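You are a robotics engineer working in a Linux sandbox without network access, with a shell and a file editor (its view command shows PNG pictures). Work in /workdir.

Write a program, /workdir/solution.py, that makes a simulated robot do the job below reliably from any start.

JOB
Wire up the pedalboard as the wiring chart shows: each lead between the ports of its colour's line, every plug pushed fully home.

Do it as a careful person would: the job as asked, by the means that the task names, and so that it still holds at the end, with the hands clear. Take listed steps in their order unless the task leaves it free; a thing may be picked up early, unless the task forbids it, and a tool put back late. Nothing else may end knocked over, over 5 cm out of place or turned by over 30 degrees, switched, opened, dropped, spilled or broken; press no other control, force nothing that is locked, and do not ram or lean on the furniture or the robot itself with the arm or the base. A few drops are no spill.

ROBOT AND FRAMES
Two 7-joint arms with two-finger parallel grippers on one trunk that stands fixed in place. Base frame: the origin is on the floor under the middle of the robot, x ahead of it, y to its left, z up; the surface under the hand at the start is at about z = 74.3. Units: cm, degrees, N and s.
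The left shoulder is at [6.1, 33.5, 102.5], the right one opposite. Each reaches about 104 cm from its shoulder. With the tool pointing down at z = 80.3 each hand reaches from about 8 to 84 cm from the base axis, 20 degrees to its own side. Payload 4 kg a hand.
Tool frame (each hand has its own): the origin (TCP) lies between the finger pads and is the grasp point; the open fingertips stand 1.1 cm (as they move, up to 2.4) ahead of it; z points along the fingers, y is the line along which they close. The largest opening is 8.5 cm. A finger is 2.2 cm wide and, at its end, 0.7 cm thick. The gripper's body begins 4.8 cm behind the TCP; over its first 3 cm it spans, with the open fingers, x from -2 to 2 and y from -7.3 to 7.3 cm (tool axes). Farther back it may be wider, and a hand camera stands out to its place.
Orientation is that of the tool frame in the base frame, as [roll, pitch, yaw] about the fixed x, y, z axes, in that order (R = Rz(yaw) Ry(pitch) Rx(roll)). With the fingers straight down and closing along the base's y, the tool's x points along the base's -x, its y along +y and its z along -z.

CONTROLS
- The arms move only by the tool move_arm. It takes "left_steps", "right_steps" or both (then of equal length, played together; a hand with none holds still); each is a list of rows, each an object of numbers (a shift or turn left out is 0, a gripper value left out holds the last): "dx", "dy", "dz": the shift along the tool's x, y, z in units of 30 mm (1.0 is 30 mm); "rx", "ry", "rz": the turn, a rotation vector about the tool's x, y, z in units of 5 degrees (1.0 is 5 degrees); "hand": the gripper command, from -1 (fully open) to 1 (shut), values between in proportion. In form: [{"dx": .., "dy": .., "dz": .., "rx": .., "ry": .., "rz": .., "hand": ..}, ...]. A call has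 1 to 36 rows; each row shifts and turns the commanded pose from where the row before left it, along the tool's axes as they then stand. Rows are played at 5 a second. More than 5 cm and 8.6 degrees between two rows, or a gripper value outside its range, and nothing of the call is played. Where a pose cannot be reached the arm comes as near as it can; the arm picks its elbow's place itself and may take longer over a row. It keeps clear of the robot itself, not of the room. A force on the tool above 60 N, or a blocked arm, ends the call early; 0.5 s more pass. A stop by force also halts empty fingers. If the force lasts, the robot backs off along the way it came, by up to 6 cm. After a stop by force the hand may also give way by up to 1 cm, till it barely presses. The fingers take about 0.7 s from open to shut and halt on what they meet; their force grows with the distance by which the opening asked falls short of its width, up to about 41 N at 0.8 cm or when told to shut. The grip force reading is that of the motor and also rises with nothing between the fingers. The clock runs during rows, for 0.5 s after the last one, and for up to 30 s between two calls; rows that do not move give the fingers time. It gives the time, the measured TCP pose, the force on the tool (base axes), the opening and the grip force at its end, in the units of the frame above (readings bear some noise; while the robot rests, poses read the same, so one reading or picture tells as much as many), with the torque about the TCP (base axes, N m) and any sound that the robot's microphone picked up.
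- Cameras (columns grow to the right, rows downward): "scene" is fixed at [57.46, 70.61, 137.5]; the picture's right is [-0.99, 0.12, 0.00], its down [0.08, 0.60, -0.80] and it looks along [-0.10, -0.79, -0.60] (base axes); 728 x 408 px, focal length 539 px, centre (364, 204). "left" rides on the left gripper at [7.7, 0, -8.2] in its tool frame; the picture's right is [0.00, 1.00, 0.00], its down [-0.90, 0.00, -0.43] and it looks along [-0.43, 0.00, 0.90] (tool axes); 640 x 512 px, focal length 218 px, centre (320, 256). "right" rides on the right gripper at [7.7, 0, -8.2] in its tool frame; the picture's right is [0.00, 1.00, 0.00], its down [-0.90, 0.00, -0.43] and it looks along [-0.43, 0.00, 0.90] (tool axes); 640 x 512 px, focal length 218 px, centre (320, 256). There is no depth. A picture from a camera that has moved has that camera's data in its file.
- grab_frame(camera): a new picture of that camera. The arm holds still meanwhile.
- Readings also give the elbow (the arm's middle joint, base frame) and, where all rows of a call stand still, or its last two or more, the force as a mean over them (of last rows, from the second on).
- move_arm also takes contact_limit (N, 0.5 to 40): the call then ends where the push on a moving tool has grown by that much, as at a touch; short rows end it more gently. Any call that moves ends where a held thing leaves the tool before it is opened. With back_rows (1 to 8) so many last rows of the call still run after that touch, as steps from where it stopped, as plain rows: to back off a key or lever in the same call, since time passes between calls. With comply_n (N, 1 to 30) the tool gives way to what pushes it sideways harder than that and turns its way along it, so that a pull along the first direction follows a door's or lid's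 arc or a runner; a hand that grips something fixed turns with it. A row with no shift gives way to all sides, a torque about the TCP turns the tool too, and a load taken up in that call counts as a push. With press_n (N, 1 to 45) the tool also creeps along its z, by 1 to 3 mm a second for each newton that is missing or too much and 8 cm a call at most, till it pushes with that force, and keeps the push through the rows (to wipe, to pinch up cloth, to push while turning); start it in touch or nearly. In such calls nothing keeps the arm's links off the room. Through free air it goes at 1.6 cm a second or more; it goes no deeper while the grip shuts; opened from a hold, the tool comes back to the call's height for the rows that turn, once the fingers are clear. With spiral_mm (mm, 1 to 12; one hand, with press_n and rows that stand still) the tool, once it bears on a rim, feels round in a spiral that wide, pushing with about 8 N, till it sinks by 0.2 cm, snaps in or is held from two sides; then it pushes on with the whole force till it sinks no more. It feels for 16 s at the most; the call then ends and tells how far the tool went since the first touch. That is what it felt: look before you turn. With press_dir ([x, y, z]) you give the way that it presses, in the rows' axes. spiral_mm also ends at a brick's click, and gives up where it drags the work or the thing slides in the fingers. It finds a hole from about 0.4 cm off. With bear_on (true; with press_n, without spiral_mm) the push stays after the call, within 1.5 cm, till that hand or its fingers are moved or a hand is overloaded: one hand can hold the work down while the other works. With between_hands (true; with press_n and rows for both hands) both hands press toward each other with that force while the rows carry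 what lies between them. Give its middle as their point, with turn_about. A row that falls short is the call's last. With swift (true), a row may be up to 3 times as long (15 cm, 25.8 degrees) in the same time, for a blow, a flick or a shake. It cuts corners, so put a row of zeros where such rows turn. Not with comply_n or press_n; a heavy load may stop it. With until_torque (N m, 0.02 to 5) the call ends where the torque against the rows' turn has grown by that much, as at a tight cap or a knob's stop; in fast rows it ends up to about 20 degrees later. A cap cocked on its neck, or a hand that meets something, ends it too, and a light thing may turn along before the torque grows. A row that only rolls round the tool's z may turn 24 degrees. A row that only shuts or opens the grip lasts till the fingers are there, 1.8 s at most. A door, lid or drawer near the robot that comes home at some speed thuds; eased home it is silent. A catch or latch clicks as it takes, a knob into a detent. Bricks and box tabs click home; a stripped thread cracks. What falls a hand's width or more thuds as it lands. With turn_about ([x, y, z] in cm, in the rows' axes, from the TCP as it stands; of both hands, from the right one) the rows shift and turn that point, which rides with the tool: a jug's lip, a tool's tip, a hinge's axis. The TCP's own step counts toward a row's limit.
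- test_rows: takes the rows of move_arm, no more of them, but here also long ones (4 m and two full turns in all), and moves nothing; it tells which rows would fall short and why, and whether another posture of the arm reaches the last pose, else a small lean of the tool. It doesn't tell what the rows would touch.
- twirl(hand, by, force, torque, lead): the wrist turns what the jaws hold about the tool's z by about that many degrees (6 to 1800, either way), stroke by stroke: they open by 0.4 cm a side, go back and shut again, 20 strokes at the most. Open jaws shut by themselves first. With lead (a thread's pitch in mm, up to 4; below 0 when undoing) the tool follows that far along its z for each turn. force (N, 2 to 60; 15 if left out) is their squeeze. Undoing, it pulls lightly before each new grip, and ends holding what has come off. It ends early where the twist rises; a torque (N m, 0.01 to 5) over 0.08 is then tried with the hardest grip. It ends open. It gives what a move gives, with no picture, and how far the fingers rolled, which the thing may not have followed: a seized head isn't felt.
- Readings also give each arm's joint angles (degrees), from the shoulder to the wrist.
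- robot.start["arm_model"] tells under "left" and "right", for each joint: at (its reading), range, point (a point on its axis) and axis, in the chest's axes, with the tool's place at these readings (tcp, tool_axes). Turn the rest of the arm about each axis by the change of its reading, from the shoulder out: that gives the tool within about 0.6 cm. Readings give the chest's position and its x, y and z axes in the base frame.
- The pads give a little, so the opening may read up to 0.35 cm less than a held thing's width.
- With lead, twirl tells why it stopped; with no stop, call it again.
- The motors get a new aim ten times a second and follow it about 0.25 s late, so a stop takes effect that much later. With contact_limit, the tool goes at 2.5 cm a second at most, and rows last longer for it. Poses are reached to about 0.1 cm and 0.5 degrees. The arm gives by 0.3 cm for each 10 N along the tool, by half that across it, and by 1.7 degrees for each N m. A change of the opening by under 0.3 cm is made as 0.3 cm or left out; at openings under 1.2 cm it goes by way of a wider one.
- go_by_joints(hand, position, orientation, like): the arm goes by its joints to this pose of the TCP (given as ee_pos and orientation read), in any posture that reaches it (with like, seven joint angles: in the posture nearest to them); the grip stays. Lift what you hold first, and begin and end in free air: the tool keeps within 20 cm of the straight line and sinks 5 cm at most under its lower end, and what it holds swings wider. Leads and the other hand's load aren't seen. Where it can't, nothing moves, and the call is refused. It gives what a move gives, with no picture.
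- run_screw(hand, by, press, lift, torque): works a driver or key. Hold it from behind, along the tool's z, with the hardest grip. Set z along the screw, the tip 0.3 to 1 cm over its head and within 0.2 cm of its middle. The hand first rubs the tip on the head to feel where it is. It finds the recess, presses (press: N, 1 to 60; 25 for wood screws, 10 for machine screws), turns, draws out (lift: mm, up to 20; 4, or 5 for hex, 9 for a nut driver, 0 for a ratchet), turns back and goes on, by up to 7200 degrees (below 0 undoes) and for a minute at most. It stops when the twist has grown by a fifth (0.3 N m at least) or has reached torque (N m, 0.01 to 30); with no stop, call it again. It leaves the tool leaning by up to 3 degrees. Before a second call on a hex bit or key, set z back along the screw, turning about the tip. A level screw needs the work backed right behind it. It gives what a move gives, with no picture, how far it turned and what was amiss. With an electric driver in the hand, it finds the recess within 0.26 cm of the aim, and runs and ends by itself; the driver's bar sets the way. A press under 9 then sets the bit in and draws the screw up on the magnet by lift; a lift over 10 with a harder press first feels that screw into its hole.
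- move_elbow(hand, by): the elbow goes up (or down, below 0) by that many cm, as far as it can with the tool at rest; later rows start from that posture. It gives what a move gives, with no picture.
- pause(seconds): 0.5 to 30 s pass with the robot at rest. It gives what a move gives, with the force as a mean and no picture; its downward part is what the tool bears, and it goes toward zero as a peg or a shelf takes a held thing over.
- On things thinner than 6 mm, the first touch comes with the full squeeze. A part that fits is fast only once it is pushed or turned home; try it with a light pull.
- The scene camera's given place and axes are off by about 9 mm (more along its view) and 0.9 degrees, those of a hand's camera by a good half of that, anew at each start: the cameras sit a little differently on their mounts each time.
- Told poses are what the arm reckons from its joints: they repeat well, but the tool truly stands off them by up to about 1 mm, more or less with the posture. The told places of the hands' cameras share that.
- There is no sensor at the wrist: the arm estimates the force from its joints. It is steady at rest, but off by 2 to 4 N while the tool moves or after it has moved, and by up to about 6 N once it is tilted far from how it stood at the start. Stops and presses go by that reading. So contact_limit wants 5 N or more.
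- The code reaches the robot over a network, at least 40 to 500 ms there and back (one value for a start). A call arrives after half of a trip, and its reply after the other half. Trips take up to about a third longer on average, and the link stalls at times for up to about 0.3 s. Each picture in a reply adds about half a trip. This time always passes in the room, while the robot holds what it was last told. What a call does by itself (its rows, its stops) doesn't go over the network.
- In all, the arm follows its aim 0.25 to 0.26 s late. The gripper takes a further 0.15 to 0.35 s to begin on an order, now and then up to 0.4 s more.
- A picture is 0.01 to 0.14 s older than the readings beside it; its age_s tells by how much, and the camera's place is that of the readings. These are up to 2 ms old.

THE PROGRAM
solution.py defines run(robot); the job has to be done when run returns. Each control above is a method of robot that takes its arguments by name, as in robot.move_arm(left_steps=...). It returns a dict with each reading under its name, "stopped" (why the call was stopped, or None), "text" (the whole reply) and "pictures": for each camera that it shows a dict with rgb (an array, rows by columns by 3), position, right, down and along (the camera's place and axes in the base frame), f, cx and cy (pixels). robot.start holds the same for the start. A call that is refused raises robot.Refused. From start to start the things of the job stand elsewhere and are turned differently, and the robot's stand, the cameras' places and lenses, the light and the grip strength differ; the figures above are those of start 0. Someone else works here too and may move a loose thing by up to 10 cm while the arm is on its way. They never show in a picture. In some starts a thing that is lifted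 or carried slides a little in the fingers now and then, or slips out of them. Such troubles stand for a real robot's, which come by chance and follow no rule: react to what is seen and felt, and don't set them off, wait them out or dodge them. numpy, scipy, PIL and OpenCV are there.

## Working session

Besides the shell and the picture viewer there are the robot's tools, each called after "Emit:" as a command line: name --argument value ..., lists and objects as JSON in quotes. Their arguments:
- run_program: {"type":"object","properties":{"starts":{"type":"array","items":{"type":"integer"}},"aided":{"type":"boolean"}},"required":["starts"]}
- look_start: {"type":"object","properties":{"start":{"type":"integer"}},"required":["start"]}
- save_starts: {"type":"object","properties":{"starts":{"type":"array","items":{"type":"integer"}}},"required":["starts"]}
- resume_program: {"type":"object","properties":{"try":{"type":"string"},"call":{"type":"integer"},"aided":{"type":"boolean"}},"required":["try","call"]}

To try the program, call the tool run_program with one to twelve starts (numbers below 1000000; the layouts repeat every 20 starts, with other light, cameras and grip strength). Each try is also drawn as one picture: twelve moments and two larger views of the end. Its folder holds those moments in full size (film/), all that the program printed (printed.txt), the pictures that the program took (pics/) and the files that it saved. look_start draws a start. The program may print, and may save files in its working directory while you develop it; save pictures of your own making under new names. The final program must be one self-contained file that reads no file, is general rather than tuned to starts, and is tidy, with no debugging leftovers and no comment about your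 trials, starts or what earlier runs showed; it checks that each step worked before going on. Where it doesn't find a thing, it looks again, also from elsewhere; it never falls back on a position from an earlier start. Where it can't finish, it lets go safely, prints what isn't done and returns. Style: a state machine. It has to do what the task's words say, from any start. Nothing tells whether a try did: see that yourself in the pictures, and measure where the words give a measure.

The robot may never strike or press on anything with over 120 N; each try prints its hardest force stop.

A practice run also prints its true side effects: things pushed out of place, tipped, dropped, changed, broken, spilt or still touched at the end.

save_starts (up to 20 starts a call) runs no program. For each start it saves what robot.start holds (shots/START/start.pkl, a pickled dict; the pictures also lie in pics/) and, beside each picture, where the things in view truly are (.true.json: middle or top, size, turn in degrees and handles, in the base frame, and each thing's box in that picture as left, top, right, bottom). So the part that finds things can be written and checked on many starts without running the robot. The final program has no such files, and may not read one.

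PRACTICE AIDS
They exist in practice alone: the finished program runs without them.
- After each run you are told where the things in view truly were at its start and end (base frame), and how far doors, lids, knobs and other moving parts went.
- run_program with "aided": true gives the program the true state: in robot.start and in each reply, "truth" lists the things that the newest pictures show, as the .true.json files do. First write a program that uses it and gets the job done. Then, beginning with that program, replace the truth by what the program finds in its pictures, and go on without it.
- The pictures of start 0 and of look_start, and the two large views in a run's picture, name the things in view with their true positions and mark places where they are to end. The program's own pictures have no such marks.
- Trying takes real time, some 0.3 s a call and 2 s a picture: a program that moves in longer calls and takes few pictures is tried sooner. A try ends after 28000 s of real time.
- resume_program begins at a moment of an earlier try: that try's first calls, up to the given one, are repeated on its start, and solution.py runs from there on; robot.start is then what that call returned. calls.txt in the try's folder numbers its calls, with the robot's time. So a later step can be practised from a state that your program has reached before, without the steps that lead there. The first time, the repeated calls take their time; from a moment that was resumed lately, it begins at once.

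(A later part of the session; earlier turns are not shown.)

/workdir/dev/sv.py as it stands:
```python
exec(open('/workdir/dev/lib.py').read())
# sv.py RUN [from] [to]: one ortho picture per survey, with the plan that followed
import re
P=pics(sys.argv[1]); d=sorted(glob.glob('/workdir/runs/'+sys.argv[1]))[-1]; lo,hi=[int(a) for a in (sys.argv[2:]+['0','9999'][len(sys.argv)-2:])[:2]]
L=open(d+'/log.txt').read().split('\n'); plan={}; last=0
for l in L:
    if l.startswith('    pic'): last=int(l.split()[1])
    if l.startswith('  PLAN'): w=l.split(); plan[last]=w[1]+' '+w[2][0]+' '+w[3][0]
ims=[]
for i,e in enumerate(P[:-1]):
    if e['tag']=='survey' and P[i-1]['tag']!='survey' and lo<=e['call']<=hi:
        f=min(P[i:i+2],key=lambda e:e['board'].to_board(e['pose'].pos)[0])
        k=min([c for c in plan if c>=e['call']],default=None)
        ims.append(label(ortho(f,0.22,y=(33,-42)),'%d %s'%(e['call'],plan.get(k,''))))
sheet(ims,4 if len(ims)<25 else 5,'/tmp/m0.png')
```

```bash
cd /workdir; cat src/55_planner.py
```

```text
# ---------------------------------------------------------------- what is known, and what to do next

TRUSTED = 0.62          # least score of a plug that is really there
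MOST_ROLL = {"plug": 0.0, "relay": 24.0, "tug": 8.0}    # of the hand, to keep clear of the devices when it takes hold


@dataclass(frozen=True)
class Plan:
    """Take a plug or its cord, and either plug it in or lay it down at `target`."""
    action: str
    grasp: Grasp
    port: str           # where the plug belongs
    target: Pose = None


class Scene:
    """What is known of the pedalboard and the leads."""

    def __init__(self, board, wiring):
        self.board = board
        self.wiring = dict(sorted(wiring.items(), key=lambda lead: PORTS[lead[1][0]]))    # from right to left
        self.seated = set()             # the ports that have their plug
        self.views, self.loose = [], []

    def kind(self, colour):
        return BARREL if any(port.endswith("DC") for port in self.wiring[colour]) else JACK

    def free_ports(self, colour):
        return [port for port in self.wiring[colour] if port not in self.seated]

    def plug_in(self, port):
        """The plug that belongs in the port, as it lies when it is home."""
        colour = next(colour for colour, ports in self.wiring.items() if port in ports)
        return Plug(colour, self.kind(colour), self.board.port(port), self.board.axes[:, 0])

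    def seated_plugs(self, colour):
        return [self.plug_in(port) for port in self.wiring[colour] if port in self.seated]

    def loose_plugs(self, colour, but=None):
        return [plug for plug in self.loose if plug.colour == colour and plug is not but]

    def missing(self, colour):
        return len(self.free_ports(colour)) - len(self.loose_plugs(colour))

    def find(self, views, colour, middle, size):
        """The loose plugs of a colour in a rectangle of the table, best first."""
        def is_seated(plug):
            return any(np.linalg.norm(view.project(plug.middle) - view.project(other.middle)) < 0.05 * view.f
                       for view in views for other in self.seated_plugs(colour))

        return [plug for plug in find_plugs(views, colour, self.kind(colour), self.board.table, middle, size)
                if plug.score > TRUSTED and self.board.to_board(plug.middle)[0] < 0.0 and not is_seated(plug)]

    def add_plugs(self, views):
        for colour in filter(self.missing, self.wiring):
            for plug in self.find(views, colour, self.board.to_base([-18.0, -6.0, 0.0]), (21.0, 44.0)):
                if self.missing(colour) and all(np.linalg.norm(plug.middle - other.middle) > 1.5
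                                                for other in self.loose_plugs(colour)):
                    self.loose.append(self.settled(plug, views) if self.lift(plug) < 1.0 else plug)

    def course(self, plug):
        """The way that the plug's cord takes over the table, in steps of 1 cm."""
        view = min(self.views, key=lambda view: np.linalg.norm(view.eye - plug.tail) + 50.0 * ~view.shows(plug.tail))
        back, tail = view.on_plane(view.project([plug.middle, plug.tail]), (self.board.table + plug.kind.cord) * UP, UP)
        return trace_cord(view, plug.colour, tail, heading_of(tail - back), plug.kind.length + 3.0)

    def add_stand_ins(self):
        """A plug that cannot be seen is taken to be where the cord from its partner is lost from sight."""
        for colour in filter(self.missing, self.wiring):
            for partner in (self.loose_plugs(colour) + self.seated_plugs(colour))[:1]:
                course = self.course(partner)
                course = course[inside(TABLE_AREA, self.board.to_board(course)) > 0.0]
                if len(course) > 8:
                    axis = unit(course[-1] - course[-4])
                    self.loose.append(Plug(colour, partner.kind, course[-1] + (partner.kind.body + BOOT) * axis, axis))

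    def lift(self, plug):
        """How much higher the plug is than if it lay on the table."""
        return plug.middle[2] - plug.kind.radius - self.board.table

    def settled(self, plug, views):
        """The plug, moved along the line of sight till it lies flat on the table."""
        ray = np.mean([view.eye for view in views], axis=0) - plug.middle
        return plug.placed(plug.middle - ray * self.lift(plug) / ray[2], direction(heading_of(plug.axis)))

    def port_for(self, plug):
        """The left plug of a lead belongs in its left port."""
        ports = self.free_ports(plug.colour)
        marks = [other.middle for other in self.loose_plugs(plug.colour, but=plug)] or list(map(self.board.port, ports))
        return ports[0] if (plug.middle - np.mean(marks, axis=0)) @ self.board.axes[:, 1] > 0 else ports[-1]

    def leash(self, colour, points):
        """The distances from the boot of the lead's plug that is already home; 0 if there is none."""
        return sum((np.linalg.norm(points - plug.tail, axis=-1) for plug in self.seated_plugs(colour)[:1]),
                   np.zeros(len(points)))

    def earlier(self, colour):
        """The leads that go in before this one."""
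        return list(self.wiring)[:list(self.wiring).index(colour)]

    def crossings(self, colour, start, ends):
        """Over how many thick leads, which would later loop round it, a cord is laid from `start` to `ends`."""
        count = np.zeros(len(ends))
        for plugs in map(self.loose_plugs, self.earlier(colour)):
            if len(plugs) == 2 and plugs[0].kind is JACK:
                origin, normal = plugs[0].middle, np.cross(UP, plugs[1].middle - plugs[0].middle)
                count += ((ends - origin) @ normal) * ((start - origin) @ normal) < 0.0
        return count

    def will_cover(self, colour, plug):
        """Whether this lead's loop, which is about half an ellipse, is yet to fall on or round the plug.
        Only thin cords count; thick ones stand clear of the table."""
        kind, (left, right) = self.kind(colour), (PORTS[port] for port in self.wiring[colour])
        if kind is JACK or not self.free_ports(colour):
            return False
        half = (left - right) / 2.0
        depth = np.sqrt(max(2.0 * (kind.length / np.pi) ** 2 - half ** 2, 0.0))
        x, y, _ = self.board.to_board(plug.grip)
        return np.hypot(min(x + kind.body + BOOT, 0.0) / (depth + 2.0), (y - right - half) / (half + 2.0)) < 1.0

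    def room_for(self, colour):
        """The leads that go in before this one will take up room, too."""
        loops = [ports for other, ports in self.wiring.items()
                 if other in self.earlier(colour) or not self.free_ports(other)]
        return Room(self.views, self.board, colour, loops)


class Planner:
    """Chooses the next move: plug a plug in, relay it to a better place, or tug it free by its cord."""

    def __init__(self, scene, arms):
        self.scene, self.board, self.arms = scene, scene.board, arms
        self.busy = None                # the arm that is at work
        self.tried = Counter()          # how often each action has been chosen for each port
        self.misses = []                # the plans that went wrong
        self.patience = 1.0             # grows when nothing can be planned, and allows bolder moves

    def next_plan(self, busy):
        """Leads go in from right to left and right plug first, so that few loops come to lie on a loose plug.
        A plug that one would cover is moved away just before; one too near the devices, first of all."""
        scene, self.busy = self.scene, busy
        turns = {colour: 10.0 * k for k, colour in enumerate(scene.wiring)}
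        wishes = []
        for plug in scene.loose:
            port, x = scene.port_for(plug), self.board.to_board(plug.grip)[0]
            rank = turns[plug.colour] + 7.0 * (port != scene.free_ports(plug.colour)[-1])
            early = min((turns[colour] - 5.0 for colour in scene.earlier(plug.colour)
                         if scene.will_cover(colour, plug)), default=rank)
            if x > -7.0 and (x > -4.0 or not self.grasps("plug", plug)):
                early = -50.0 - x
            for order, action, make in ((rank, "plug", self.plug_in), (early + 3.0, "relay", self.relay),
                                        (early + 5.5, "tug", self.tug)):
                if action == "tug" or plug.score > TRUSTED:
                    wishes.append((order + 1.5 * self.tried[action, port], make, plug))
        plans = (make(plug) for _, make, plug in sorted(wishes, key=lambda wish: wish[0]))
        plan = next(filter(None, plans), None)
        if plan:
            self.tried[plan.action, plan.port] += 1
        return plan

    def try_harder(self):
        self.misses.clear()
        self.patience *= 2.0

    def misses_near(self, action, plug):
        return [plan.grasp.arm for plan in self.misses
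                if plan.action == action and np.linalg.norm((plan.grasp.plug.grip - plug.grip)[:2]) < 1.5]

    def grasps(self, action, plug, views=None, arm=None):
        """The ways to take a plug or a piece of cord for which there is room.  With `arm`, the views are
        this arm's close ones, and smaller margins will do."""
        width, missed = 2.0 * plug.kind.radius, self.misses_near(action, plug)
        slack, space, crowd = (0.3, 0.15, 0.15) if arm else (1.5, 0.35, 0.2 if action == "tug" else 0.7)
        if len(missed) > 1 or inside(TABLE_AREA, self.board.to_board(plug.grip)) < 0.0:
            return []
        narrow = max(width + 0.6, 1.25)
        ways = [(width + 1.1, 0.0, False), *product([narrow], np.arange(0.0, MOST_ROLL[action] + 1.0, 4.0), [False])]
        for gap, roll, shallow in ways + [(narrow, 0.0, True)] * (action == "relay"):
            options = [grasp_from_above(hand, plug, gap, turn, side_roll, shallow)
                       for hand, turn, side_roll in product([arm] if arm else self.arms, (0.0, 180.0), {roll, -roll})]
            options = [grasp for grasp in options
                       if grasp.arm.slack(grasp.pose) > slack and -45.0 < grasp.pose.lean < 25.0
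                       and clearance(grasp.pose, gap, self.board, self.scene.seated) > space]
            if options and (not views or options[0].crowding(views, self.board.table) < crowd * self.patience):
                return [grasp for grasp in options if grasp.arm not in missed] or options
        return []

    def awkwardness(self, grasp):
        return (0.15 * max(6.0 - grasp.arm.slack(grasp.pose), 0.0) + 0.3 * (grasp.held().axis[0] > 0)
                + 0.3 * (grasp.arm is not self.busy))

    def effort(self, grasp, port):
        """How hard it is to bring the plug to its port in this grasp; infinite if it cannot be done."""
        held = grasp.held()
        roll = plugging_roll(grasp.arm, held, self.board, port, self.scene.seated)
        end = holding_pose(held, self.board.port(port), self.board.axes[:, 0])
        swing = abs(grasp.arm.unwrap(end.heading) - grasp.pose.heading)
        if roll is None or swing > 215.0:
            return np.inf
        return self.awkwardness(grasp) + abs(roll) / 10.0 + swing / 90.0 + 1.2 * (held.axis[0] > 0)

    def upset(self, plug, behind, start, ends, room):
        """The harm done to the rest of the lead if its cord goes from `start`, `behind` cm from the plug, to `ends`."""
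        harm = 1.5 * self.scene.crossings(plug.colour, start, ends)
        for partner in self.scene.loose_plugs(plug.colour, but=plug):
            places = shoved(partner, plug.kind.length - behind, start, ends)
            before, after = (np.minimum(room.at(points), 0.0) for points in (partner.grip[None], places))
            harm += 0.05 * np.linalg.norm(places - partner.grip, axis=1) + np.maximum(before - after, 0.0)
        return harm + np.where(self.scene.leash(plug.colour, ends) > plug.kind.length - behind - 3.0, np.inf, 0.0)

    def plug_in(self, plug):
        port = self.scene.port_for(plug)
        options = [(self.effort(grasp, port), grasp) for grasp in self.grasps("plug", plug, self.scene.views)]
        effort, grasp = min(options, key=lambda option: option[0], default=(np.inf, None))
        return Plan("plug", grasp, port) if np.isfinite(effort) else None

    def relay(self, plug):
        """Lay the plug where the other hand, or another grip, can go on with it."""
        grasps = sorted(self.grasps("relay", plug, self.scene.views), key=self.awkwardness)
        room, port = self.scene.room_for(plug.colour), self.scene.port_for(plug)
        spots = room.spots()
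        distances = np.linalg.norm(spots - plug.grip, axis=1)
        costs = 0.1 * distances - np.minimum(room.at(spots), 1.5) + self.upset(plug, 0.0, plug.tail, spots, room)
        costs[(room.at(spots) < 0.0) | (distances < 2.5)] = np.inf
        for spot in spots[np.argsort(costs)[:min(np.isfinite(costs).sum(), 100)]]:
            for turn, grasp in product((0.0, 30.0, -30.0, 60.0, -60.0, 90.0, -90.0), grasps):
                axis = direction(heading_of(plug.axis) + turn)
                laid = replace(plug, front=spot + plug.kind.hold * axis + plug.kind.radius * UP, axis=axis)
                target = Pose(spot + FINGERTIP * UP, grasp.pose.heading + turn)
                if abs(grasp.arm.unwrap(target.heading) - target.heading) < 1.0 and grasp.arm.slack(target) > 1.0 \
                        and room.at(np.array([laid.point(-plug.kind.pin), laid.tail])).min() > -1.5 \
                        and any(np.isfinite(self.effort(other, port)) for other in self.grasps("plug", laid)):
                    return Plan("relay", grasp, port, target)
        return None

    def tug_costs(self, plug, course, behind, shifts, room):
        """How bad each shift of the cord is, if it is taken at this point of its course."""
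        scene, start = self.scene, course[behind]
        targets, lengths = start + shifts, np.linalg.norm(shifts, axis=1)
        ends, sure = dragged(plug, cord_piece(plug, course, behind), behind, shifts)
        costs = 0.1 * behind + 0.1 * lengths + self.upset(plug, behind, start, targets, room)
        costs -= np.minimum(room.at(ends), 1.2) + 0.3 * np.minimum(room.at(targets), 0.0)
        for other in scene.loose:
            if other.colour != plug.colour:
                passing = np.minimum(distance_to_lines(other.grip, targets, ends),
                                     distance_to_lines(other.grip, targets, course[:behind + 12][-1]))
                costs += 0.7 * np.maximum(3.0 - passing, 0.0)
        for port in scene.seated:
            for out in (6.0, 9.0, 12.0):
                strand = self.board.port(port) - out * self.board.axes[:, 0]
                costs += 0.5 * (distance_to_lines(strand, start, targets) < 2.0)
        allowed = sure & (lengths > 2.0) & (inside(WORK_AREA, self.board.to_board(targets)) > -3.0)
        return np.where(allowed, costs, np.inf)

    def tug(self, plug):
        """Take the cord near a plug that the fingers cannot get at, and draw the plug to a free spot."""
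        room, course = self.scene.room_for(plug.colour), self.scene.course(plug)
        shifts = flat_grid(np.zeros(3), *[np.arange(-16.0, 16.1, 1.0)] * 2).reshape(-1, 3)
        shifts = shifts[np.linalg.norm(shifts, axis=1) < 8.1 * self.patience]
        best = (np.inf, None)
        for behind in range(3, len(course) - 4):
            piece, costs = cord_piece(plug, course, behind), self.tug_costs(plug, course, behind, shifts, room)
            if costs.min() >= best[0]:
                continue
            for grasp in self.grasps("tug", piece, self.scene.views):
                extra = 0.15 * abs(grasp.pose.roll) + self.awkwardness(grasp)
                for k in np.argsort(costs)[:30]:
                    target = grasp.pose.shifted(shifts[k])
                    if costs[k] + extra < best[0] and grasp.arm.slack(target) > 1.0 \
                            and clearance(target, 2.4, self.board, self.scene.seated) > 0.3:
                        best = (costs[k] + extra, Plan("tug", grasp, self.scene.port_for(plug), target))
        return best[1]
```

```bash
cd /workdir; cat src/60_job.py; cat dev/tail.py
```

```text
# ---------------------------------------------------------------- the state machine

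GUARD = 9.0             # N; a tug at which a move stops
HOME = 0.18             # a plug that stands out farther than this is not home
DOUBT = 0.08            # one that seems to stand out farther than this is pressed once, to be sure
MOST_MOVES, MOST_SETBACKS, MOST_PRESSES = 100, 60, 3


class Job:
    """Each state is a method that does one step, checks it and returns the next state."""

    def __init__(self, robot):
        self.arms = [Arm(robot, name) for name in SIDE]
        self.arm = self.arms[0]         # the arm that is at work; the other one is parked
        self.board = self.scene = self.planner = None
        self.plan = None
        self.held = None                # the plug in the fingers, in the tool frame
        self.first_sight = None         # how it lay in them when they had shut
        self.trail = []                 # the way along which it has been carried
        self.port = self.roll = None    # where it is going, and the hand's roll there
        self.proud = {}                 # port -> how far its plug stands out
        self.presses = Counter()
        self.moves = self.setbacks = 0

    def run(self):
        state = self.prepare
        while state:
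            try:
                state = state()
            except Exception as trouble:        # a failed check, a refused call or any other fault
                print(f"Setback in {state.__name__}: {trouble}")
                self.setbacks += 1
                state = self.recover if self.setbacks < MOST_SETBACKS + 3 else self.report

    # ------------------------------------------------------------ moving about

    def board_pose(self, x, y, z, heading=0.0, lean=0.0, roll=0.0):
        return Pose(self.board.to_base([x, y, z]), self.board.yaw + heading, lean, roll)

    def raised(self, pose, margin):
        """The pose, lifted till it is clear of the pedalboard and not too near the shoulder."""
        seated = self.scene.seated if self.scene else ()
        for _ in range(25):
            if clearance(pose, max(self.arm.gap, 2.4), self.board, seated) > margin and not self.arm.cramped(pose):
                break
            pose = pose.shifted(UP)
        return pose

    def route(self, *goals, margin):
        """A path through the goals that rises over whatever is in the way."""
        path = [self.arm.within_reach(pose) for pose in self.arm.path(goals, 4.0)[1:]]
        lifts = ndimage.maximum_filter1d([self.raised(pose, margin).pos[2] - pose.pos[2] for pose in path], 3)
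        return [self.arm.within_reach(pose.shifted(lift * UP)) for pose, lift in zip(path, lifts)] + [goals[-1]]

    def travel(self, pose, gap):
        """Take the empty hand to a pose, passing over the leads."""
        ends = [end.at_height(max(end.pos[2], self.board.table + 9.0)) for end in (self.arm.aim, pose)]
        self.arm.go(*self.route(*ends, margin=2.5), pose, gap=gap)

    def look_from(self, *poses, gap=2.4):
        """Pictures from the poses or from as near to them as the arm gets, the nearer end first."""
        if np.linalg.norm(poses[-1].pos - self.arm.aim.pos) < np.linalg.norm(poses[0].pos - self.arm.aim.pos):
            poses = poses[::-1]
        views = []
        for pose in poses:
            self.travel(self.raised(self.arm.within_reach(self.raised(pose, 2.5)), 2.5), gap)
            views.append(self.arm.look())
        return views

    def look_down(self, *places):
        """Pictures of the table, each balanced by the table's own colour."""
        views = self.look_from(*[self.board_pose(*place, heading=5.0 * self.arm.side) for place in places])
        greys = [table_grey(view, self.board) for view in views]
        self.arm.grey = np.mean(greys, axis=0)
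        return [view.balance(grey) for view, grey in zip(views, greys)]

    def take_turn(self, arm):
        if self.arm is not arm or arm.twisted:
            self.arm.park()
        self.arm = arm

    # ------------------------------------------------------------ getting to know the scene

    def prepare(self):
        for arm in self.arms[::-1]:
            arm.park()
        return self.find_board

    def find_board(self):
        places = [(44.0, 8.0, 0.0), (40.0, 25.0, 10.0), (40.0, -5.0, -15.0), (32.0, 10.0, 0.0)]
        self.take_turn(self.arms[0])
        for x, y, heading in np.roll(places, -self.setbacks, axis=0):
            self.arm.go(Pose(np.array([x, y, SURFACE + 34.0]), heading, 20.0), gap=FULL_GAP)
            score, self.board = rough_board(self.arm.look())
            if score > 0.5:
                return self.calibrate
        raise Trouble("the pedalboard is not in sight")

    def calibrate(self):
        """Look at the ports from several sides; that fixes the board's place and the cameras' mounts."""
        sightings = []
        for arm in self.arms:
            self.take_turn(arm)
            side = arm.side
            arm.go(self.board_pose(-12.0, 8.0 * side, 20.0, lean=20.0), gap=FULL_GAP)
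            for x, y, z, heading, lean, roll in ((-10, 4, 12, 5, 20, 0), (-7, 4, 7, 45, 0, 0), (-7, 6, 7, -15, 5, 0),
                                                 (-8, 8, 6, 5, 10, -20), (-8, 16, 6, 15, 10, 0)):
                arm.go(arm.within_reach(self.board_pose(x, y * side, z, heading * side, lean, roll * side)))
                view = arm.look()
                sightings.append((arm.name, view, match_ports(view, self.board, 2.5)))
            arm.grey = table_grey(view, self.board)
            if sum(bool(ports) for hand, _, ports in sightings if hand == arm.name) < 3:
                raise Trouble(f"the {arm.name} camera does not find the ports")
        self.board, mounts, error = fit_board(self.board, [sighting for sighting in sightings if sighting[2]])
        if error > 0.5:
            raise Trouble("the views of the ports do not agree")
        for arm in self.arms:
            arm.mount = mounts[arm.name]
        return self.read_chart

    def read_chart(self):
        for x, y, z, lean in ((10, -4, 30, 45), (8, -4, 38, 35), (10, -14, 32, 40), (10, 6, 32, 40), (0, -4, 34, 45)):
            self.arm.go(self.arm.within_reach(self.board_pose(x, y, z, lean=lean)))
            wiring = read_wiring(self.arm.look(), self.board)
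            if wiring:
                self.scene = Scene(self.board, wiring)
                self.planner = Planner(self.scene, self.arms)
                return self.survey
        raise Trouble("the chart cannot be read")

    def survey(self):
        """Find the plugs that still lie on the table."""
        scene = self.scene
        if not any(map(scene.free_ports, scene.wiring)):
            return self.inspect
        self.take_turn(self.arm)
        scene.views, scene.loose = self.look_down((-6, 6, 20), (-13, -12, 20)), []
        scene.add_plugs(scene.views)
        for y in (20, -24):
            if any(map(scene.missing, scene.wiring)):
                scene.add_plugs(self.look_down((-6, y, 16), (-14, y, 16)))
        scene.add_stand_ins()
        return self.choose

    def choose(self):
        self.moves += 1
        if self.moves > MOST_MOVES:
            return self.finish
        self.plan = self.planner.next_plan(self.arm)
        if not self.plan:
            self.planner.try_harder()
            raise Trouble("no plug can be taken")
        self.take_turn(self.plan.grasp.arm)
        return self.aim

    # ------------------------------------------------------------ taking hold

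    def aim(self):
        """Look at the place from close by; the lead may have been moved."""
        plan, old = self.plan, self.plan.grasp.plug
        pose = Pose(old.grip + (FINGERTIP - old.kind.radius) * UP, plan.grasp.pose.heading)
        ahead, left = direction(pose.heading), direction(pose.heading + 90.0)
        views = self.look_from(*[pose.shifted(4.5 * ahead + side * left + 7.0 * UP) for side in (-4.5, 4.5)])
        if plan.action == "tug":
            found = [piece for piece in [fit_cord(views, old)] if piece.score > 0.5]
        else:
            found = self.scene.find(views, old.colour, old.middle, (5.0, 5.0))
        if not found:
            raise Trouble(f"the {old.colour} lead is not where it was")
        plug = min(found, key=lambda plug: np.linalg.norm(plug.middle - old.middle))
        if self.scene.lift(plug) < 0.22:
            plug = self.scene.settled(plug, views)
        for grasp in self.planner.grasps(plan.action, plug, views, self.arm):
            if abs(grasp.pose.heading - pose.heading) < 60.0 \
                    and (plan.action != "plug" or np.isfinite(self.planner.effort(grasp, plan.port))):
                self.plan = replace(plan, grasp=grasp)
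                return self.pick
        self.planner.misses.append(plan)        # counts twice, for a second look would show the same
        raise Trouble(f"the {old.colour} lead cannot be taken as it lies")

    def sight_held(self):
        """How far the held plug seems shifted along its axis, judged by its rear end."""
        pose, held = self.arm.pose, self.held
        view = self.arm.look(gain=2.0 if held.colour == "white" else 1.0)      # it is dim between the fingers
        plug = replace(held, front=pose.to_base(held.front), axis=pose.axes @ held.axis)
        shifts, marks = slide_marks(view, plug, 1.5, 1.5)
        rear = marks[:, 2:4].mean(axis=1)
        if rear.max() < 0.5:
            raise Trouble(f"the {held.colour} plug is not seen in the fingers")
        return shifts[rear.argmax()]

    def pick(self):
        arm, grasp = self.arm, self.plan.grasp
        hover = grasp.pose.shifted(-7.0 * grasp.pose.axes[:, 2])
        arm.go(hover.at_height(max(arm.aim.pos[2], hover.pos[2])), hover, gap=grasp.gap)
        on_table = self.scene.lift(grasp.plug) < 0.1 and not grasp.shallow
        early = arm.touch_down(grasp.pose, past=0.7 if on_table else 0.0)
        if on_table:
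            arm.touches.append(early)
            early -= np.quantile(arm.touches[:-1], 0.25)
        if early > (0.4 if self.plan.action == "relay" else 0.27):
            raise Trouble(f"the fingers met something {early:.2f} cm too high")
        arm.set_gap(0.0)
        off = abs(arm.gap - 2.0 * grasp.plug.kind.radius)
        if arm.empty or off > (0.25 if self.plan.action == "plug" else 0.6):
            raise Trouble(f"the fingers have shut to {arm.gap:.2f} cm")
        self.held, self.trail = grasp.held(arm.pose), [arm.pose]
        if self.plan.action != "plug":
            return self.lay_down
        self.first_sight = self.sight_held()
        if abs(self.first_sight) > 0.35:
            raise Trouble(f"the {self.held.colour} plug lies askew in the fingers")
        return self.carry

    def bring(self, *poses):
        """Move what is held, and stop if its cord pulls."""
        self.trail += poses
        self.arm.go(*poses, step=2.0, contact_limit=GUARD)

    def lay_down(self):
        arm, target = self.arm, self.plan.target
        lift = 6.0 if self.plan.action == "relay" and self.scene.seated else 1.8
        self.bring(arm.aim.shifted(-lift * arm.aim.axes[:, 2]))
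        self.bring(*self.route(target.shifted(lift * UP), margin=0.3))
        arm.touch_down(target)
        return self.release

    def let_go(self):
        self.arm.let_go()
        self.held = self.plan = None

    def release(self):
        self.let_go()
        return self.press_home if self.to_press() else self.survey

    # ------------------------------------------------------------ plugging in

    def before_port(self, distance):
        """The pose with the held plug on the port's axis, its body this far from the device."""
        inward = self.board.axes[:, 0]
        return holding_pose(self.held, self.board.port(self.port) - distance * inward, inward, self.roll)

    def protrusion(self):
        """How far the held plug's body still is from the device."""
        return -self.board.to_board(self.arm.pose.to_base(self.held.front))[0]

    def way_to_port(self, start, end):
        """The corners of the held plug's way.  It goes round the loops of other leads, so as not to hook them,
        and climbs meanwhile, so that its cord bends in the air and does not shove the far plug."""
        scene, colour = self.scene, self.held.colour
        (x0, y0, _), (x1, y1, _) = self.board.to_board([start, end])
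        passed = [PORTS[port] for port in scene.seated - set(scene.wiring[colour])
                  if min(y0, y1) < PORTS[port] < max(y0, y1)]
        direct = [(x0, y0, 1.5), (x1 - 4.0, y1, 5.5), (x1, y1, 5.0)]
        if passed:
            way, front = np.sign(y1 - y0), -LOOP_DEPTH - 6.0
            first, last = sorted([min(passed), max(passed)], key=lambda y: way * y)
            top = min(2.0 + 0.7 * abs(last - first), 16.0)
            points = self.board.to_base([
                direct[0], (min(x0, front + 7.0), y0 if way * (first - y0) < 5.0 else first - 5.0 * way, 1.5),
                (front, first, 2.0), (front, (first + last) / 2.0, 0.75 * top + 0.5), (front, last, top),
                (x1 - 4.0, y1, max(5.5, 0.65 * top)), direct[-1]])
            if scene.leash(colour, points[1:]).max() < self.held.kind.length - 3.0:
                return points
        return self.board.to_base(direct)

    def carry(self):
        arm = self.arm
        self.port = self.plan.port
        self.roll = plugging_roll(arm, self.held, self.board, self.port, self.scene.seated) or 0.0
        start, end = arm.aim, self.before_port(self.held.kind.pin + 1.5)
        end = replace(end, heading=arm.unwrap(end.heading))
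        points = self.way_to_port(start.pos, end.pos)
        done = np.cumsum([0.0, *np.linalg.norm(np.diff(points, axis=0), axis=1)])
        turned = np.minimum(done / min(done[-2], 22.0), 1.0)
        poses = [replace(start.toward(end, share), pos=point) for share, point in zip(turned, points)]
        self.bring(poses[0])
        self.bring(*self.route(*poses[1:], margin=0.3), end)
        return self.line_up

    def line_up(self):
        """Make sure that the plug still lies in the fingers as it did."""
        if abs(self.sight_held() - self.first_sight) > 0.25:
            raise Trouble(f"the {self.held.colour} plug has slid in the fingers")
        self.arm.go(self.before_port(self.held.kind.pin + 0.5))
        self.trail.append(self.arm.aim)
        return self.insert

    def push(self, force):
        """Push along the port's axis.  The arm gives under the load, so the aim goes deeper and leans against it."""
        goal = self.before_port(-1.8)
        goal = replace(goal, lean=goal.lean - 2.0 * np.sign(self.held.axis[0]))
        self.arm.move(self.before_port(min(self.protrusion(), 1.0) - 0.2), goal, step=0.15, contact_limit=force)

    def wriggle(self, force):
        """Press and circle, which finds the port or frees a wedged pin."""
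        arm = self.arm
        arm.move(arm.pose)
        arm.play([{}] * 3, press_n=force, spiral_mm=4.0, press_dir=(self.board.axes[:, 0] @ arm.pose.axes).tolist())
        arm.aim = arm.pose

    def drive_home(self, *efforts):
        """Make the efforts, each a way of pushing and its force, till the plug snaps home; tells whether it did."""
        self.arm.snapped = False
        for effort, force in efforts:
            if self.arm.empty:
                raise Trouble(f"the {self.held.colour} plug has left the fingers")
            effort(force)
            if self.arm.snapped:
                return True
        return False

    def insert(self):
        pin = self.held.kind.pin
        efforts = [(self.push, 24.0), (self.wriggle, 15.0), (self.push, 28.0), *[(self.wriggle, 28.0)] * 2]
        if pin > 2.0:       # a long pin goes in lightly at first; if it meets the rim, it has to feel for the port
            touched = self.arm.move(self.before_port(1.5), step=0.15, contact_limit=8.0)
            if touched and self.protrusion() > pin - 0.5:
                efforts = efforts[1:]
        if not self.drive_home(*efforts):
            protrusion = self.protrusion() - self.sight_held() + self.first_sight
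            if protrusion > max(pin - 1.8, HOME):       # it would not stay in by itself
                raise Trouble(f"the {self.held.colour} plug does not go into {self.port}")
            self.proud[self.port] = protrusion
        self.scene.seated.add(self.port)
        return self.release

    def to_press(self):
        return [port for port in self.proud if self.presses[port] < MOST_PRESSES]

    def press_home(self):
        """Take a plug that is in its port by the boot, and push against the back of its body."""
        self.port = self.to_press()[0]
        self.presses[self.port] += 1
        plug, others = self.scene.plug_in(self.port), self.scene.seated - {self.port}
        for way, arm in product((-1.0, 1.0), sorted(self.arms, key=lambda arm: arm is not self.arm)):
            held = replace(plug, front=np.array([way * (plug.kind.body + 1.3), 0.0, FINGERTIP - plug.kind.radius]),
                           axis=np.array([way, 0.0, 0.0]))
            self.roll = plugging_roll(arm, held, self.board, self.port, others)
            if self.roll is not None:
                break
        else:
            raise Trouble(f"neither hand reaches the plug in {self.port}")
        self.take_turn(arm)
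        self.held, self.trail = held, []
        pose = self.before_port(max(self.proud[self.port], 0.0))
        self.travel(pose.shifted(-5.0 * pose.axes[:, 2]), gap=1.9)
        arm.go(pose, step=0.6, contact_limit=6.0)
        arm.set_gap(0.0)
        if not self.drive_home((self.push, 32.0)) and self.proud[self.port] > 0.5:      # its pin may be wedged
            self.drive_home((self.wriggle, 28.0))
        self.let_go()
        return self.inspect

    # ------------------------------------------------------------ checking and ending

    def inspect(self):
        """See which ports have their plug, and whether it is home."""
        scene, views = self.scene, []
        ports = [port for ports in scene.wiring.values() for port in ports]
        for x, ys in ((-2.0, (15.0, 1.0, -13.0)), (1.0, (20.0, 8.0, -6.0, -18.0))):
            views += self.look_from(*[self.board_pose(x, y, 11.0, lean=15.0) for y in ys])
            protrusions = {port: protrusion_in(views, scene.plug_in(port)) for port in ports}
            seated = {port for port in ports if protrusions[port] is not None}
            self.proud = {port: protrusions[port] for port in ports
                          if port in seated and protrusions[port] > (HOME if self.presses[port] else DOUBT)}
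            if seated >= scene.seated and not self.proud:
                break
        scene.seated = seated
        if self.to_press():
            return self.press_home
        return self.finish if len(seated) == len(ports) else self.survey

    def put_back(self):
        """Take what is held back along the way it came, and lower it to the table."""
        arm = self.arm
        nearest = int(np.argmin([np.linalg.norm(pose.pos - arm.pose.pos) for pose in self.trail]))
        if nearest == 0 or not arm.move(*self.trail[nearest:0:-1], step=2.0, contact_limit=GUARD):
            arm.touch_down(self.trail[0])
        elif clearance(arm.aim.at_height(self.trail[0].pos[2]), 2.4, self.board, self.scene.seated) > 0.0:
            arm.touch_down(arm.aim.at_height(self.trail[0].pos[2]))

    def recover(self):
        """Let go safely, then go on from what can be seen."""
        carried = self.held is not None
        if carried and self.trail and not self.arm.empty:
            self.put_back()
        if self.plan:
            self.planner.misses.append(self.plan)
        self.let_go()
        self.arm.park()
        if self.setbacks >= MOST_SETBACKS:
            return self.finish
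        if not self.scene:
            return self.find_board
        return self.inspect if carried else self.survey

    def finish(self):
        self.arm.park()
        return self.report

    def report(self):
        if not self.scene:
            print("Not done: the pedalboard or its chart could not be made out, and no lead is plugged in.")
            return None
        lacking = [f"the {colour} plug is not home in {port}" for colour, ports in self.scene.wiring.items()
                   for port in ports if port not in self.scene.seated or port in self.proud]
        print(f"Not done: {'; '.join(lacking)}." if lacking else "Done: every plug is home in its port.")
        return None


def run(robot):
    Job(robot).run()


import pickle as _pk, builtins as _b, sys as _sys, traceback as _tb
np.set_printoptions(precision=2, legacy='1.25', suppress=True, linewidth=200)
_LOG = open('log.txt', 'a', buffering=1)
def log(*a): _b.print(*a, file=_LOG)
def print(*a): log('!!', *a)
_J = {}; _PICS = []
def _look(self, gain=1.0):
    r = self.robot.grab_frame(camera=self.name); j = _J['job']; _J['n'] = _J.get('n', 0) + 1
    _PICS.append(dict(tag=_J['state'], hand=self.name, mount=self.mount, grey=self.grey, pose=astuple(self.pose), gap=self.gap, truth=r.get('truth'),
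                      board=j.board and astuple(j.board), held=j.held and (j.held.colour, j.held.front, j.held.axis), port=j.plan and j.plan.port, seated=set(j.scene.seated if j.scene else ()), call=_J['n']))
    _pk.dump(_PICS, open('pics.pkl', 'wb')); _J['truth'] = r.get('truth')
    log('    pic', _J['n'])
    return View(r['pictures'][self.name], self.mount, self.grey / gain)
Arm.look = _look
_call0 = Arm.call
def _call(self, control, **k):
    s = _call0(self, control, **k); _J['n'] = _J.get('n', 0) + 1; p = self.pose; j = _J.get('job')
    rows = k.get(self.name + '_steps', [])
    log('   ', _J['n'], self.name[0], control if control != 'move_arm' else len(rows), {a[:4]: b for a, b in k.items() if 'steps' not in a and a != 'press_dir'} or '', 't%.0f' % self.reply['time'], j.board.to_board(p.pos) if j and j.board else p.pos, 'h%.0f l%.0f r%.0f' % (p.heading, p.lean, p.roll), 'F', np.round(self.read('force'), 1), 'gap', self.gap, self.reply.get('heard') or '', (s or '')[:150], self.read('joint angles') if control != 'move_arm' or 'reach' in self.reply['text'] else '', [l[:200] for l in self.reply['text'].split('\n') if 'reach' in l] or '')
    return s
Arm.call = _call
def _pl(j, p): return '%s%s h%.0f p%.0f s%.2f' % (p.colour[0], j.board.to_board(p.middle), heading_of(p.axis), np.degrees(np.arcsin(p.axis[2])), p.score)
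_init0 = Job.__init__
def _init(self, robot): _init0(self, robot); _J['job'] = self
Job.__init__ = _init
_pi0 = protrusion_in
def protrusion_in(views, plug):
    r = _pi0(views, plug); j = _J['job']
    _J.setdefault('seats', {})[min(PORTS, key=lambda p: np.linalg.norm(j.board.port(p) - plug.front))] = r
    return r
def _wrap(n):
    f = getattr(Job, n)
    def state(self):
        _J['state'] = n; log('STATE', n)
        nxt = f(self)
        if n == 'calibrate': log('  board', self.board, [a.mount for a in self.arms], [a.grey for a in self.arms])
        if n == 'survey': log('  loose', ' | '.join(_pl(self, p) for p in self.scene.loose))
        if n == 'inspect': log('  SEATS', {k: v and round(v, 2) for k, v in _J['seats'].items()})
        if n in ('choose', 'aim') and self.plan:
            g = self.plan.grasp; log('  PLAN' if n == 'choose' else '  aimed', self.plan.action, g.arm.name, _pl(self, g.plug), 'heading %.0f roll %.0f gap %.1f' % (g.pose.heading, g.pose.roll, g.gap), '->', self.plan.port, self.plan.target and (self.board.to_board(self.plan.target.pos), round(self.plan.target.heading)))
        return nxt
    state.__name__ = n; setattr(Job, n, state)
for _n in 'prepare find_board calibrate read_chart survey choose aim pick lay_down release carry line_up insert press_home inspect recover finish'.split(): _wrap(_n)
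_sh0 = Job.sight_held
def _sh(self):
    r = _sh0(self); log('  SIGHT', r); return r
Job.sight_held = _sh
_run0 = run
def run(robot):
    try: _run0(robot)
    except Exception: log(_tb.format_exc()); _b.print('CRASH', _tb.format_exc()[-300:])
    j = _J['job']; _b.print('seated', j.scene and len(j.scene.seated), 'moves', j.moves, 'setbacks', j.setbacks, 't', max(a.reply['time'] for a in j.arms))
_run1 = Job.run
def _checked(f):
    def g(self):
        try: return f(self)
        except Trouble: raise
        except Exception: log('!! UNEXPECTED', _tb.format_exc()); _b.print('UNEXPECTED', _tb.format_exc()[-200:]); raise
    g.__name__ = f.__name__; return g
for _n in 'prepare find_board calibrate read_chart survey choose aim pick lay_down release carry line_up insert press_home inspect recover finish'.split(): setattr(Job, _n, _checked(getattr(Job, _n)))
```

```bash
cd /workdir; ls runs | tail -15; ls runs/032_start9202; python dev/sv.py '032*9202' 0 200; grep -E "PLAN|aimed|!!|loose" runs/032_start9202/*log.txt runs/032_start9202/*/log.txt 2>/dev/null | cut -c1-260 | head -70
```

```text
030_start8007
030_start8017
031_start8107
031_start8114
031_start8117
032_start9200
032_start9201
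032_start9202
032_start9203
032_start9204
032_start9205
032_start9206
032_start9207
032_start9208
032_start9209
calls.txt
film
film.png
log.txt
pics
pics.pkl
printed.txt
solution.py
runs/032_start9202/log.txt:  loose g[-13.23 -19.54  -3.85] h-93 p0 s0.91 | g[-11.18  18.91  -3.85] h86 p0 s0.86 | y[-25.58  17.13  -3.85] h85 p0 s0.97 | y[-28.77 -21.3   -3.85] h-94 p0 s0.92 | w[ -3.76 -21.71  -3.95] h-90 p0 s1.00 | w[-2.77 22.87 -3.95] h88 p0
runs/032_start9202/log.txt:  PLAN relay right w[ -3.76 -21.71  -3.95] h-90 p0 s1.00 heading -90 roll 20 gap 1.7 -> ECHO DC (array([ -9.5 , -24.  ,  -2.11]), -90)
runs/032_start9202/log.txt:  aimed relay right w[ -3.81 -21.65  -3.7 ] h-91 p-0 s1.00 heading -91 roll 20 gap 1.7 -> ECHO DC (array([ -9.5 , -24.  ,  -2.11]), -90)
runs/032_start9202/log.txt:!! Setback in pick: the fingers have shut to 0.00 cm
runs/032_start9202/log.txt:  loose g[-13.23 -19.53  -3.85] h-92 p0 s0.91 | g[-11.16  18.91  -3.85] h86 p0 s0.86 | y[-25.59  17.08  -3.85] h85 p0 s0.97 | y[-28.77 -21.33  -3.85] h-94 p0 s0.92 | w[ -3.52 -21.72  -3.95] h-91 p0 s1.00 | w[-2.74 22.91 -3.95] h89 p0
runs/032_start9202/log.txt:  PLAN relay left w[ -3.52 -21.72  -3.95] h-91 p0 s1.00 heading 269 roll 20 gap 1.7 -> ECHO DC (array([ -9.5 , -24.  ,  -2.11]), 269)
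runs/032_start9202/log.txt:  aimed relay left w[ -3.66 -21.68  -3.95] h-89 p0 s0.99 heading 271 roll 20 gap 1.7 -> ECHO DC (array([ -9.5 , -24.  ,  -2.11]), 269)
runs/032_start9202/log.txt:  loose g[-13.21 -19.52  -3.85] h-92 p0 s0.86 | g[-11.15  18.91  -3.85] h87 p0 s0.81 | y[-25.54  17.09  -3.85] h86 p0 s0.93 | y[-28.73 -21.3   -3.85] h-94 p0 s0.91 | w[-2.78 19.99 -3.95] h87 p0 s0.99 | w[ -9.46 -24.17  -3.95] h-93 p0
runs/032_start9202/log.txt:  PLAN tug left w[-4.32  8.   -4.31] h85 p0 s0.00 heading 85 roll -8 gap 1.2 -> POWER 2 (array([-11.65,   4.03,  -1.95]), 85)
runs/032_start9202/log.txt:  aimed tug left w[-4.37  8.   -4.01] h85 p0 s0.63 heading 85 roll -8 gap 1.2 -> POWER 2 (array([-11.65,   4.03,  -1.95]), 85)
runs/032_start9202/log.txt:!! Setback in pick: the fingers have shut to 0.07 cm
runs/032_start9202/log.txt:  loose g[-13.19 -19.53  -3.85] h-92 p0 s0.88 | g[-11.16  18.88  -3.85] h86 p0 s0.81 | y[-25.54  17.05  -3.85] h85 p0 s0.94 | y[-28.72 -21.36  -3.85] h-94 p0 s0.91 | w[-2.81 19.92 -3.95] h87 p0 s1.00 | w[ -9.48 -24.29  -3.95] h-93 p0
runs/032_start9202/log.txt:  PLAN tug left w[-4.32  8.93 -4.31] h82 p0 s0.00 heading 82 roll -8 gap 1.2 -> POWER 2 (array([-10.65,   4.97,  -1.95]), 82)
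runs/032_start9202/log.txt:  aimed tug left w[-4.42  8.94 -4.01] h82 p0 s0.73 heading 82 roll -8 gap 1.2 -> POWER 2 (array([-10.65,   4.97,  -1.95]), 82)
runs/032_start9202/log.txt:!! Setback in pick: the fingers have shut to 0.07 cm
runs/032_start9202/log.txt:  loose g[-13.2  -19.52  -3.85] h-92 p0 s0.86 | g[-11.15  18.87  -3.85] h87 p0 s0.81 | y[-25.54  17.09  -3.85] h85 p0 s0.93 | y[-28.73 -21.31  -3.85] h-95 p0 s0.92 | w[-2.81 19.85 -3.95] h86 p0 s1.00 | w[ -9.51 -24.34  -3.95] h-93 p0
runs/032_start9202/log.txt:  PLAN tug left w[-4.36  9.88 -4.31] h80 p0 s0.00 heading 80 roll -8 gap 1.2 -> POWER 2 (array([-11.69,   9.93,  -1.95]), 80)
runs/032_start9202/log.txt:  aimed tug left w[-4.41  9.89 -4.01] h80 p0 s0.66 heading 80 roll -8 gap 1.2 -> POWER 2 (array([-11.69,   9.93,  -1.95]), 80)
runs/032_start9202/log.txt:!! Setback in pick: the fingers have shut to 0.00 cm
runs/032_start9202/log.txt:  loose g[-13.2  -19.51  -3.85] h-93 p0 s0.86 | g[-11.15  18.89  -3.85] h86 p0 s0.82 | y[-25.56  17.08  -3.85] h86 p0 s0.94 | y[-28.74 -21.33  -3.85] h-94 p0 s0.94 | w[-2.79 19.88 -3.95] h86 p0 s0.99 | w[ -9.52 -24.28  -3.95] h-93 p0
runs/032_start9202/log.txt:  PLAN tug left w[-5.82  0.08 -4.31] h79 p0 s0.00 heading 79 roll 0 gap 1.2 -> POWER 2 (array([-9.82, -6.92, -2.11]), 79)
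runs/032_start9202/log.txt:  aimed tug left w[-5.87  0.09 -3.86] h79 p0 s0.74 heading 79 roll 0 gap 1.5 -> POWER 2 (array([-9.82, -6.92, -2.11]), 79)
runs/032_start9202/log.txt:!! Setback in pick: the fingers have shut to 0.00 cm
runs/032_start9202/log.txt:  loose g[-13.2  -19.51  -3.85] h-93 p0 s0.87 | g[-11.14  18.88  -3.85] h87 p0 s0.81 | y[-25.54  17.06  -3.85] h86 p0 s0.95 | y[-28.72 -21.27  -3.85] h-95 p0 s0.89 | w[-2.78 19.89 -3.95] h85 p0 s0.99 | w[ -9.51 -24.3   -3.95] h-93 p0
runs/032_start9202/log.txt:  PLAN tug left w[-5.83  0.11 -4.31] h78 p0 s0.00 heading 78 roll 0 gap 1.2 -> POWER 2 (array([-9.82, -6.89, -2.11]), 78)
runs/032_start9202/log.txt:  aimed tug left w[-5.82  0.13 -4.31] h84 p0 s0.64 heading 84 roll 0 gap 1.5 -> POWER 2 (array([-9.82, -6.89, -2.11]), 78)
runs/032_start9202/log.txt:  loose g[-13.2  -19.49  -3.85] h-92 p0 s0.87 | g[-11.13  18.92  -3.85] h87 p0 s0.81 | y[-25.53  17.08  -3.85] h85 p0 s0.93 | y[-28.72 -21.28  -3.85] h-95 p0 s0.90 | w[-4.87 12.43 -3.95] h77 p0 s1.00 | w[-10.19 -31.56  -3.95] h-91 p0
runs/032_start9202/log.txt:  PLAN relay left w[-4.87 12.43 -3.95] h77 p0 s1.00 heading 77 roll -8 gap 1.7 -> POWER 2 (array([-8.  , 10.5 , -2.11]), 77)
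runs/032_start9202/log.txt:  aimed relay left w[-4.87 12.47 -3.95] h77 p0 s1.00 heading 77 roll -4 gap 1.7 -> POWER 2 (array([-8.  , 10.5 , -2.11]), 77)
runs/032_start9202/log.txt:  loose g[-13.2  -19.51  -3.85] h-93 p0 s0.87 | g[-11.15  18.89  -3.85] h87 p0 s0.81 | y[-25.55  17.08  -3.85] h85 p0 s0.93 | y[-28.74 -21.28  -3.85] h-94 p0 s0.89 | w[-10.13 -33.13  -3.95] h-91 p0 s0.99 | w[-7.84 10.89 -3.95] h75 p0
runs/032_start9202/log.txt:  PLAN plug right g[-13.2  -19.51  -3.85] h-93 p0 s0.87 heading -93 roll 0 gap 1.9 -> AMP INPUT None
runs/032_start9202/log.txt:!! Setback in aim: the green lead cannot be taken as it lies
runs/032_start9202/log.txt:  loose g[-13.25 -19.54  -3.85] h-93 p0 s0.89 | g[-11.2   18.9   -3.85] h86 p0 s0.85 | y[-25.59  17.06  -3.85] h86 p0 s0.97 | y[-28.77 -21.34  -3.85] h-94 p0 s0.93 | w[-10.18 -33.13  -3.95] h-93 p0 s0.99 | w[-7.88 10.87 -3.95] h75 p0
runs/032_start9202/log.txt:  PLAN relay right g[-13.25 -19.54  -3.85] h-93 p0 s0.89 heading -93 roll 0 gap 1.9 -> AMP INPUT (array([-20.  , -16.5 ,  -2.11]), -93)
runs/032_start9202/log.txt:  aimed relay right g[-13.17 -19.56  -3.85] h-93 p0 s1.00 heading -93 roll 0 gap 1.9 -> AMP INPUT (array([-20.  , -16.5 ,  -2.11]), -93)
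runs/032_start9202/log.txt:  loose g[-20.05 -17.18  -3.85] h-99 p0 s0.94 | g[-10.88  20.17  -3.85] h86 p0 s0.85 | y[-25.6   17.08  -3.85] h86 p0 s0.97 | y[-28.78 -21.33  -3.85] h-94 p0 s0.92 | w[-10.16 -33.14  -3.95] h-92 p0 s1.00 | w[-7.86 10.88 -3.95] h75 p0
runs/032_start9202/log.txt:  PLAN plug right g[-20.05 -17.18  -3.85] h-99 p0 s0.94 heading -99 roll 0 gap 2.4 -> AMP INPUT None
runs/032_start9202/log.txt:  aimed plug right g[-19.97 -17.21  -3.85] h-98 p0 s0.99 heading -98 roll 0 gap 2.4 -> AMP INPUT None
runs/032_start9202/log.txt:  loose g[-14.94  11.13  -3.85] h77 p0 s0.89 | y[-25.58  17.08  -3.85] h85 p0 s0.97 | y[-28.75 -21.31  -3.85] h-94 p0 s0.92 | w[-10.15 -33.09  -3.95] h-91 p0 s1.00 | w[-7.85 10.88 -3.95] h76 p0 s0.95 | r[-16.27  15.63  -3.95] h91 p0 
runs/032_start9202/log.txt:  PLAN tug left g[-16.21   5.69  -4.22] h76 p0 s0.00 heading 76 roll 0 gap 1.7 -> ECHO OUT (array([-13.21,   3.7 ,  -2.11]), 76)
runs/032_start9202/log.txt:  aimed tug left g[-16.16   5.68  -3.92] h76 p0 s0.91 heading 76 roll 0 gap 1.7 -> ECHO OUT (array([-13.21,   3.7 ,  -2.11]), 76)
runs/032_start9202/log.txt:  loose g[-11.96   9.14  -3.85] h75 p0 s0.85 | y[-25.53  17.06  -3.85] h85 p0 s0.94 | y[-28.73 -21.36  -3.85] h-93 p0 s0.93 | w[-10.13 -33.16  -3.95] h-92 p0 s0.99 | w[-7.83 10.86 -3.95] h75 p0 s0.97 | r[-14.68 -28.81  -3.95] h-89 p0
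runs/032_start9202/log.txt:  PLAN plug left g[-11.96   9.14  -3.85] h75 p0 s0.85 heading 75 roll 0 gap 2.4 -> ECHO OUT None
runs/032_start9202/log.txt:  aimed plug left g[-11.97   9.23  -3.85] h75 p0 s1.00 heading 75 roll 0 gap 2.4 -> ECHO OUT None
runs/032_start9202/log.txt:  loose y[-25.54  17.07  -3.85] h85 p0 s0.94 | y[-28.73 -21.31  -3.85] h-95 p0 s0.93 | w[-10.13 -33.1   -3.95] h-91 p0 s0.98 | w[-7.83 10.89 -3.95] h75 p0 s0.98 | r[-14.68 -28.82  -3.95] h-88 p0 s0.87 | r[-16.25  15.6   -3.95] h92 p0
runs/032_start9202/log.txt:  PLAN plug left y[-28.73 -21.31  -3.85] h-95 p0 s0.93 heading 85 roll 0 gap 2.4 -> ECHO IN None
runs/032_start9202/log.txt:  aimed plug left y[-28.75 -21.2   -3.85] h-94 p0 s0.95 heading 86 roll 0 gap 2.4 -> ECHO IN None
runs/032_start9202/log.txt:  loose y[-25.51  19.66  -3.85] h90 p0 s0.92 | w[-10.12 -33.11  -3.95] h-90 p0 s0.98 | w[-7.84 10.87 -3.95] h75 p0 s0.97 | r[-14.68 -28.79  -3.95] h-89 p0 s0.86 | r[-16.26  15.59  -3.95] h91 p0 s0.85
runs/032_start9202/log.txt:  PLAN plug left y[-25.51  19.66  -3.85] h90 p0 s0.92 heading 90 roll 0 gap 2.4 -> FUZZ OUT None
runs/032_start9202/log.txt:  aimed plug left y[-25.51  19.73  -3.85] h90 p0 s1.00 heading 90 roll 0 gap 2.4 -> FUZZ OUT None
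runs/032_start9202/log.txt:  loose w[-7.83 10.88 -3.95] h75 p0 s0.98 | w[-10.11 -33.07  -3.95] h-91 p0 s0.97 | r[-14.68 -28.78  -3.95] h-89 p0 s0.86 | r[-16.25  15.59  -3.95] h92 p0 s0.85
runs/032_start9202/log.txt:  PLAN tug right w[ -9.76 -28.01  -4.31] h-94 p0 s0.00 heading -94 roll 0 gap 1.5 -> ECHO DC (array([-10.76, -26.01,  -2.11]), -94)
runs/032_start9202/log.txt:  aimed tug right w[ -9.96 -27.99  -3.86] h-94 p0 s0.75 heading -94 roll 0 gap 1.5 -> ECHO DC (array([-10.76, -26.01,  -2.11]), -94)
runs/032_start9202/log.txt:  loose w[-10.92 -31.12  -3.95] h-91 p0 s0.99 | w[-7.4  12.47 -3.95] h69 p0 s0.96 | r[-16.3   15.62  -3.95] h91 p0 s0.91 | r[-14.72 -28.8   -3.95] h-89 p0 s0.87
runs/032_start9202/log.txt:  PLAN relay right w[-10.92 -31.12  -3.95] h-91 p0 s0.99 heading -91 roll 0 gap 2.2 -> ECHO DC (array([-20.  , -28.5 ,  -2.11]), -91)
runs/032_start9202/log.txt:  aimed relay right w[-10.88 -31.1   -3.95] h-91 p0 s1.00 heading -91 roll 0 gap 2.2 -> ECHO DC (array([-20.  , -28.5 ,  -2.11]), -91)
runs/032_start9202/log.txt:  loose w[-20.05 -29.01  -3.95] h-97 p0 s1.00 | w[-7.11 13.56 -3.95] h85 p0 s0.96 | r[-16.29  15.62  -3.95] h91 p0 s0.91 | r[-14.73 -28.81  -3.95] h-88 p0 s0.87
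runs/032_start9202/log.txt:  PLAN plug left w[-20.05 -29.01  -3.95] h-97 p0 s1.00 heading 83 roll 0 gap 2.2 -> ECHO DC None
runs/032_start9202/log.txt:  aimed plug left w[-20.   -28.91  -3.95] h-98 p0 s1.00 heading 82 roll 0 gap 2.2 -> ECHO DC None
runs/032_start9202/log.txt:  loose w[-6.16 15.93 -3.95] h37 p0 s1.00 | r[-14.68 -28.77  -3.95] h-89 p0 s0.88 | r[-16.24  15.59  -3.95] h94 p0 s0.85
runs/032_start9202/log.txt:  PLAN plug left w[-6.16 15.93 -3.95] h37 p0 s1.00 heading 37 roll 0 gap 2.2 -> POWER 2 None
runs/032_start9202/log.txt:  aimed plug left w[-6.16 15.96 -3.95] h38 p0 s1.00 heading 38 roll 0 gap 2.2 -> POWER 2 None
runs/032_start9202/log.txt:  loose r[-14.67 -28.81  -3.95] h-89 p0 s0.86 | r[-16.24  15.59  -3.95] h93 p0 s0.85
runs/032_start9202/log.txt:  PLAN plug left r[-14.67 -28.81  -3.95] h-89 p0 s0.86 heading 91 roll 0 gap 2.2 -> FUZZ DC None
runs/032_start9202/log.txt:  aimed plug left r[-14.68 -28.76  -3.95] h-89 p0 s0.97 heading 91 roll 0 gap 2.2 -> FUZZ DC None
runs/032_start9202/log.txt:  loose r[-16.39  17.79  -3.95] h76 p0 s0.86
runs/032_start9202/log.txt:  PLAN plug left r[-16.39  17.79  -3.95] h76 p0 s0.86 heading 76 roll 0 gap 2.2 -> POWER 1 None
runs/032_start9202/log.txt:  aimed plug left r[-16.36  17.87  -3.95] h76 p0 s1.00 heading 76 roll 0 gap 2.2 -> POWER 1 None
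runs/032_start9202/log.txt:  loose r[-16.39  17.79  -3.95] h76 p0 s0.86
runs/032_start9202/log.txt:!! Done: every plug is home in its port.
```

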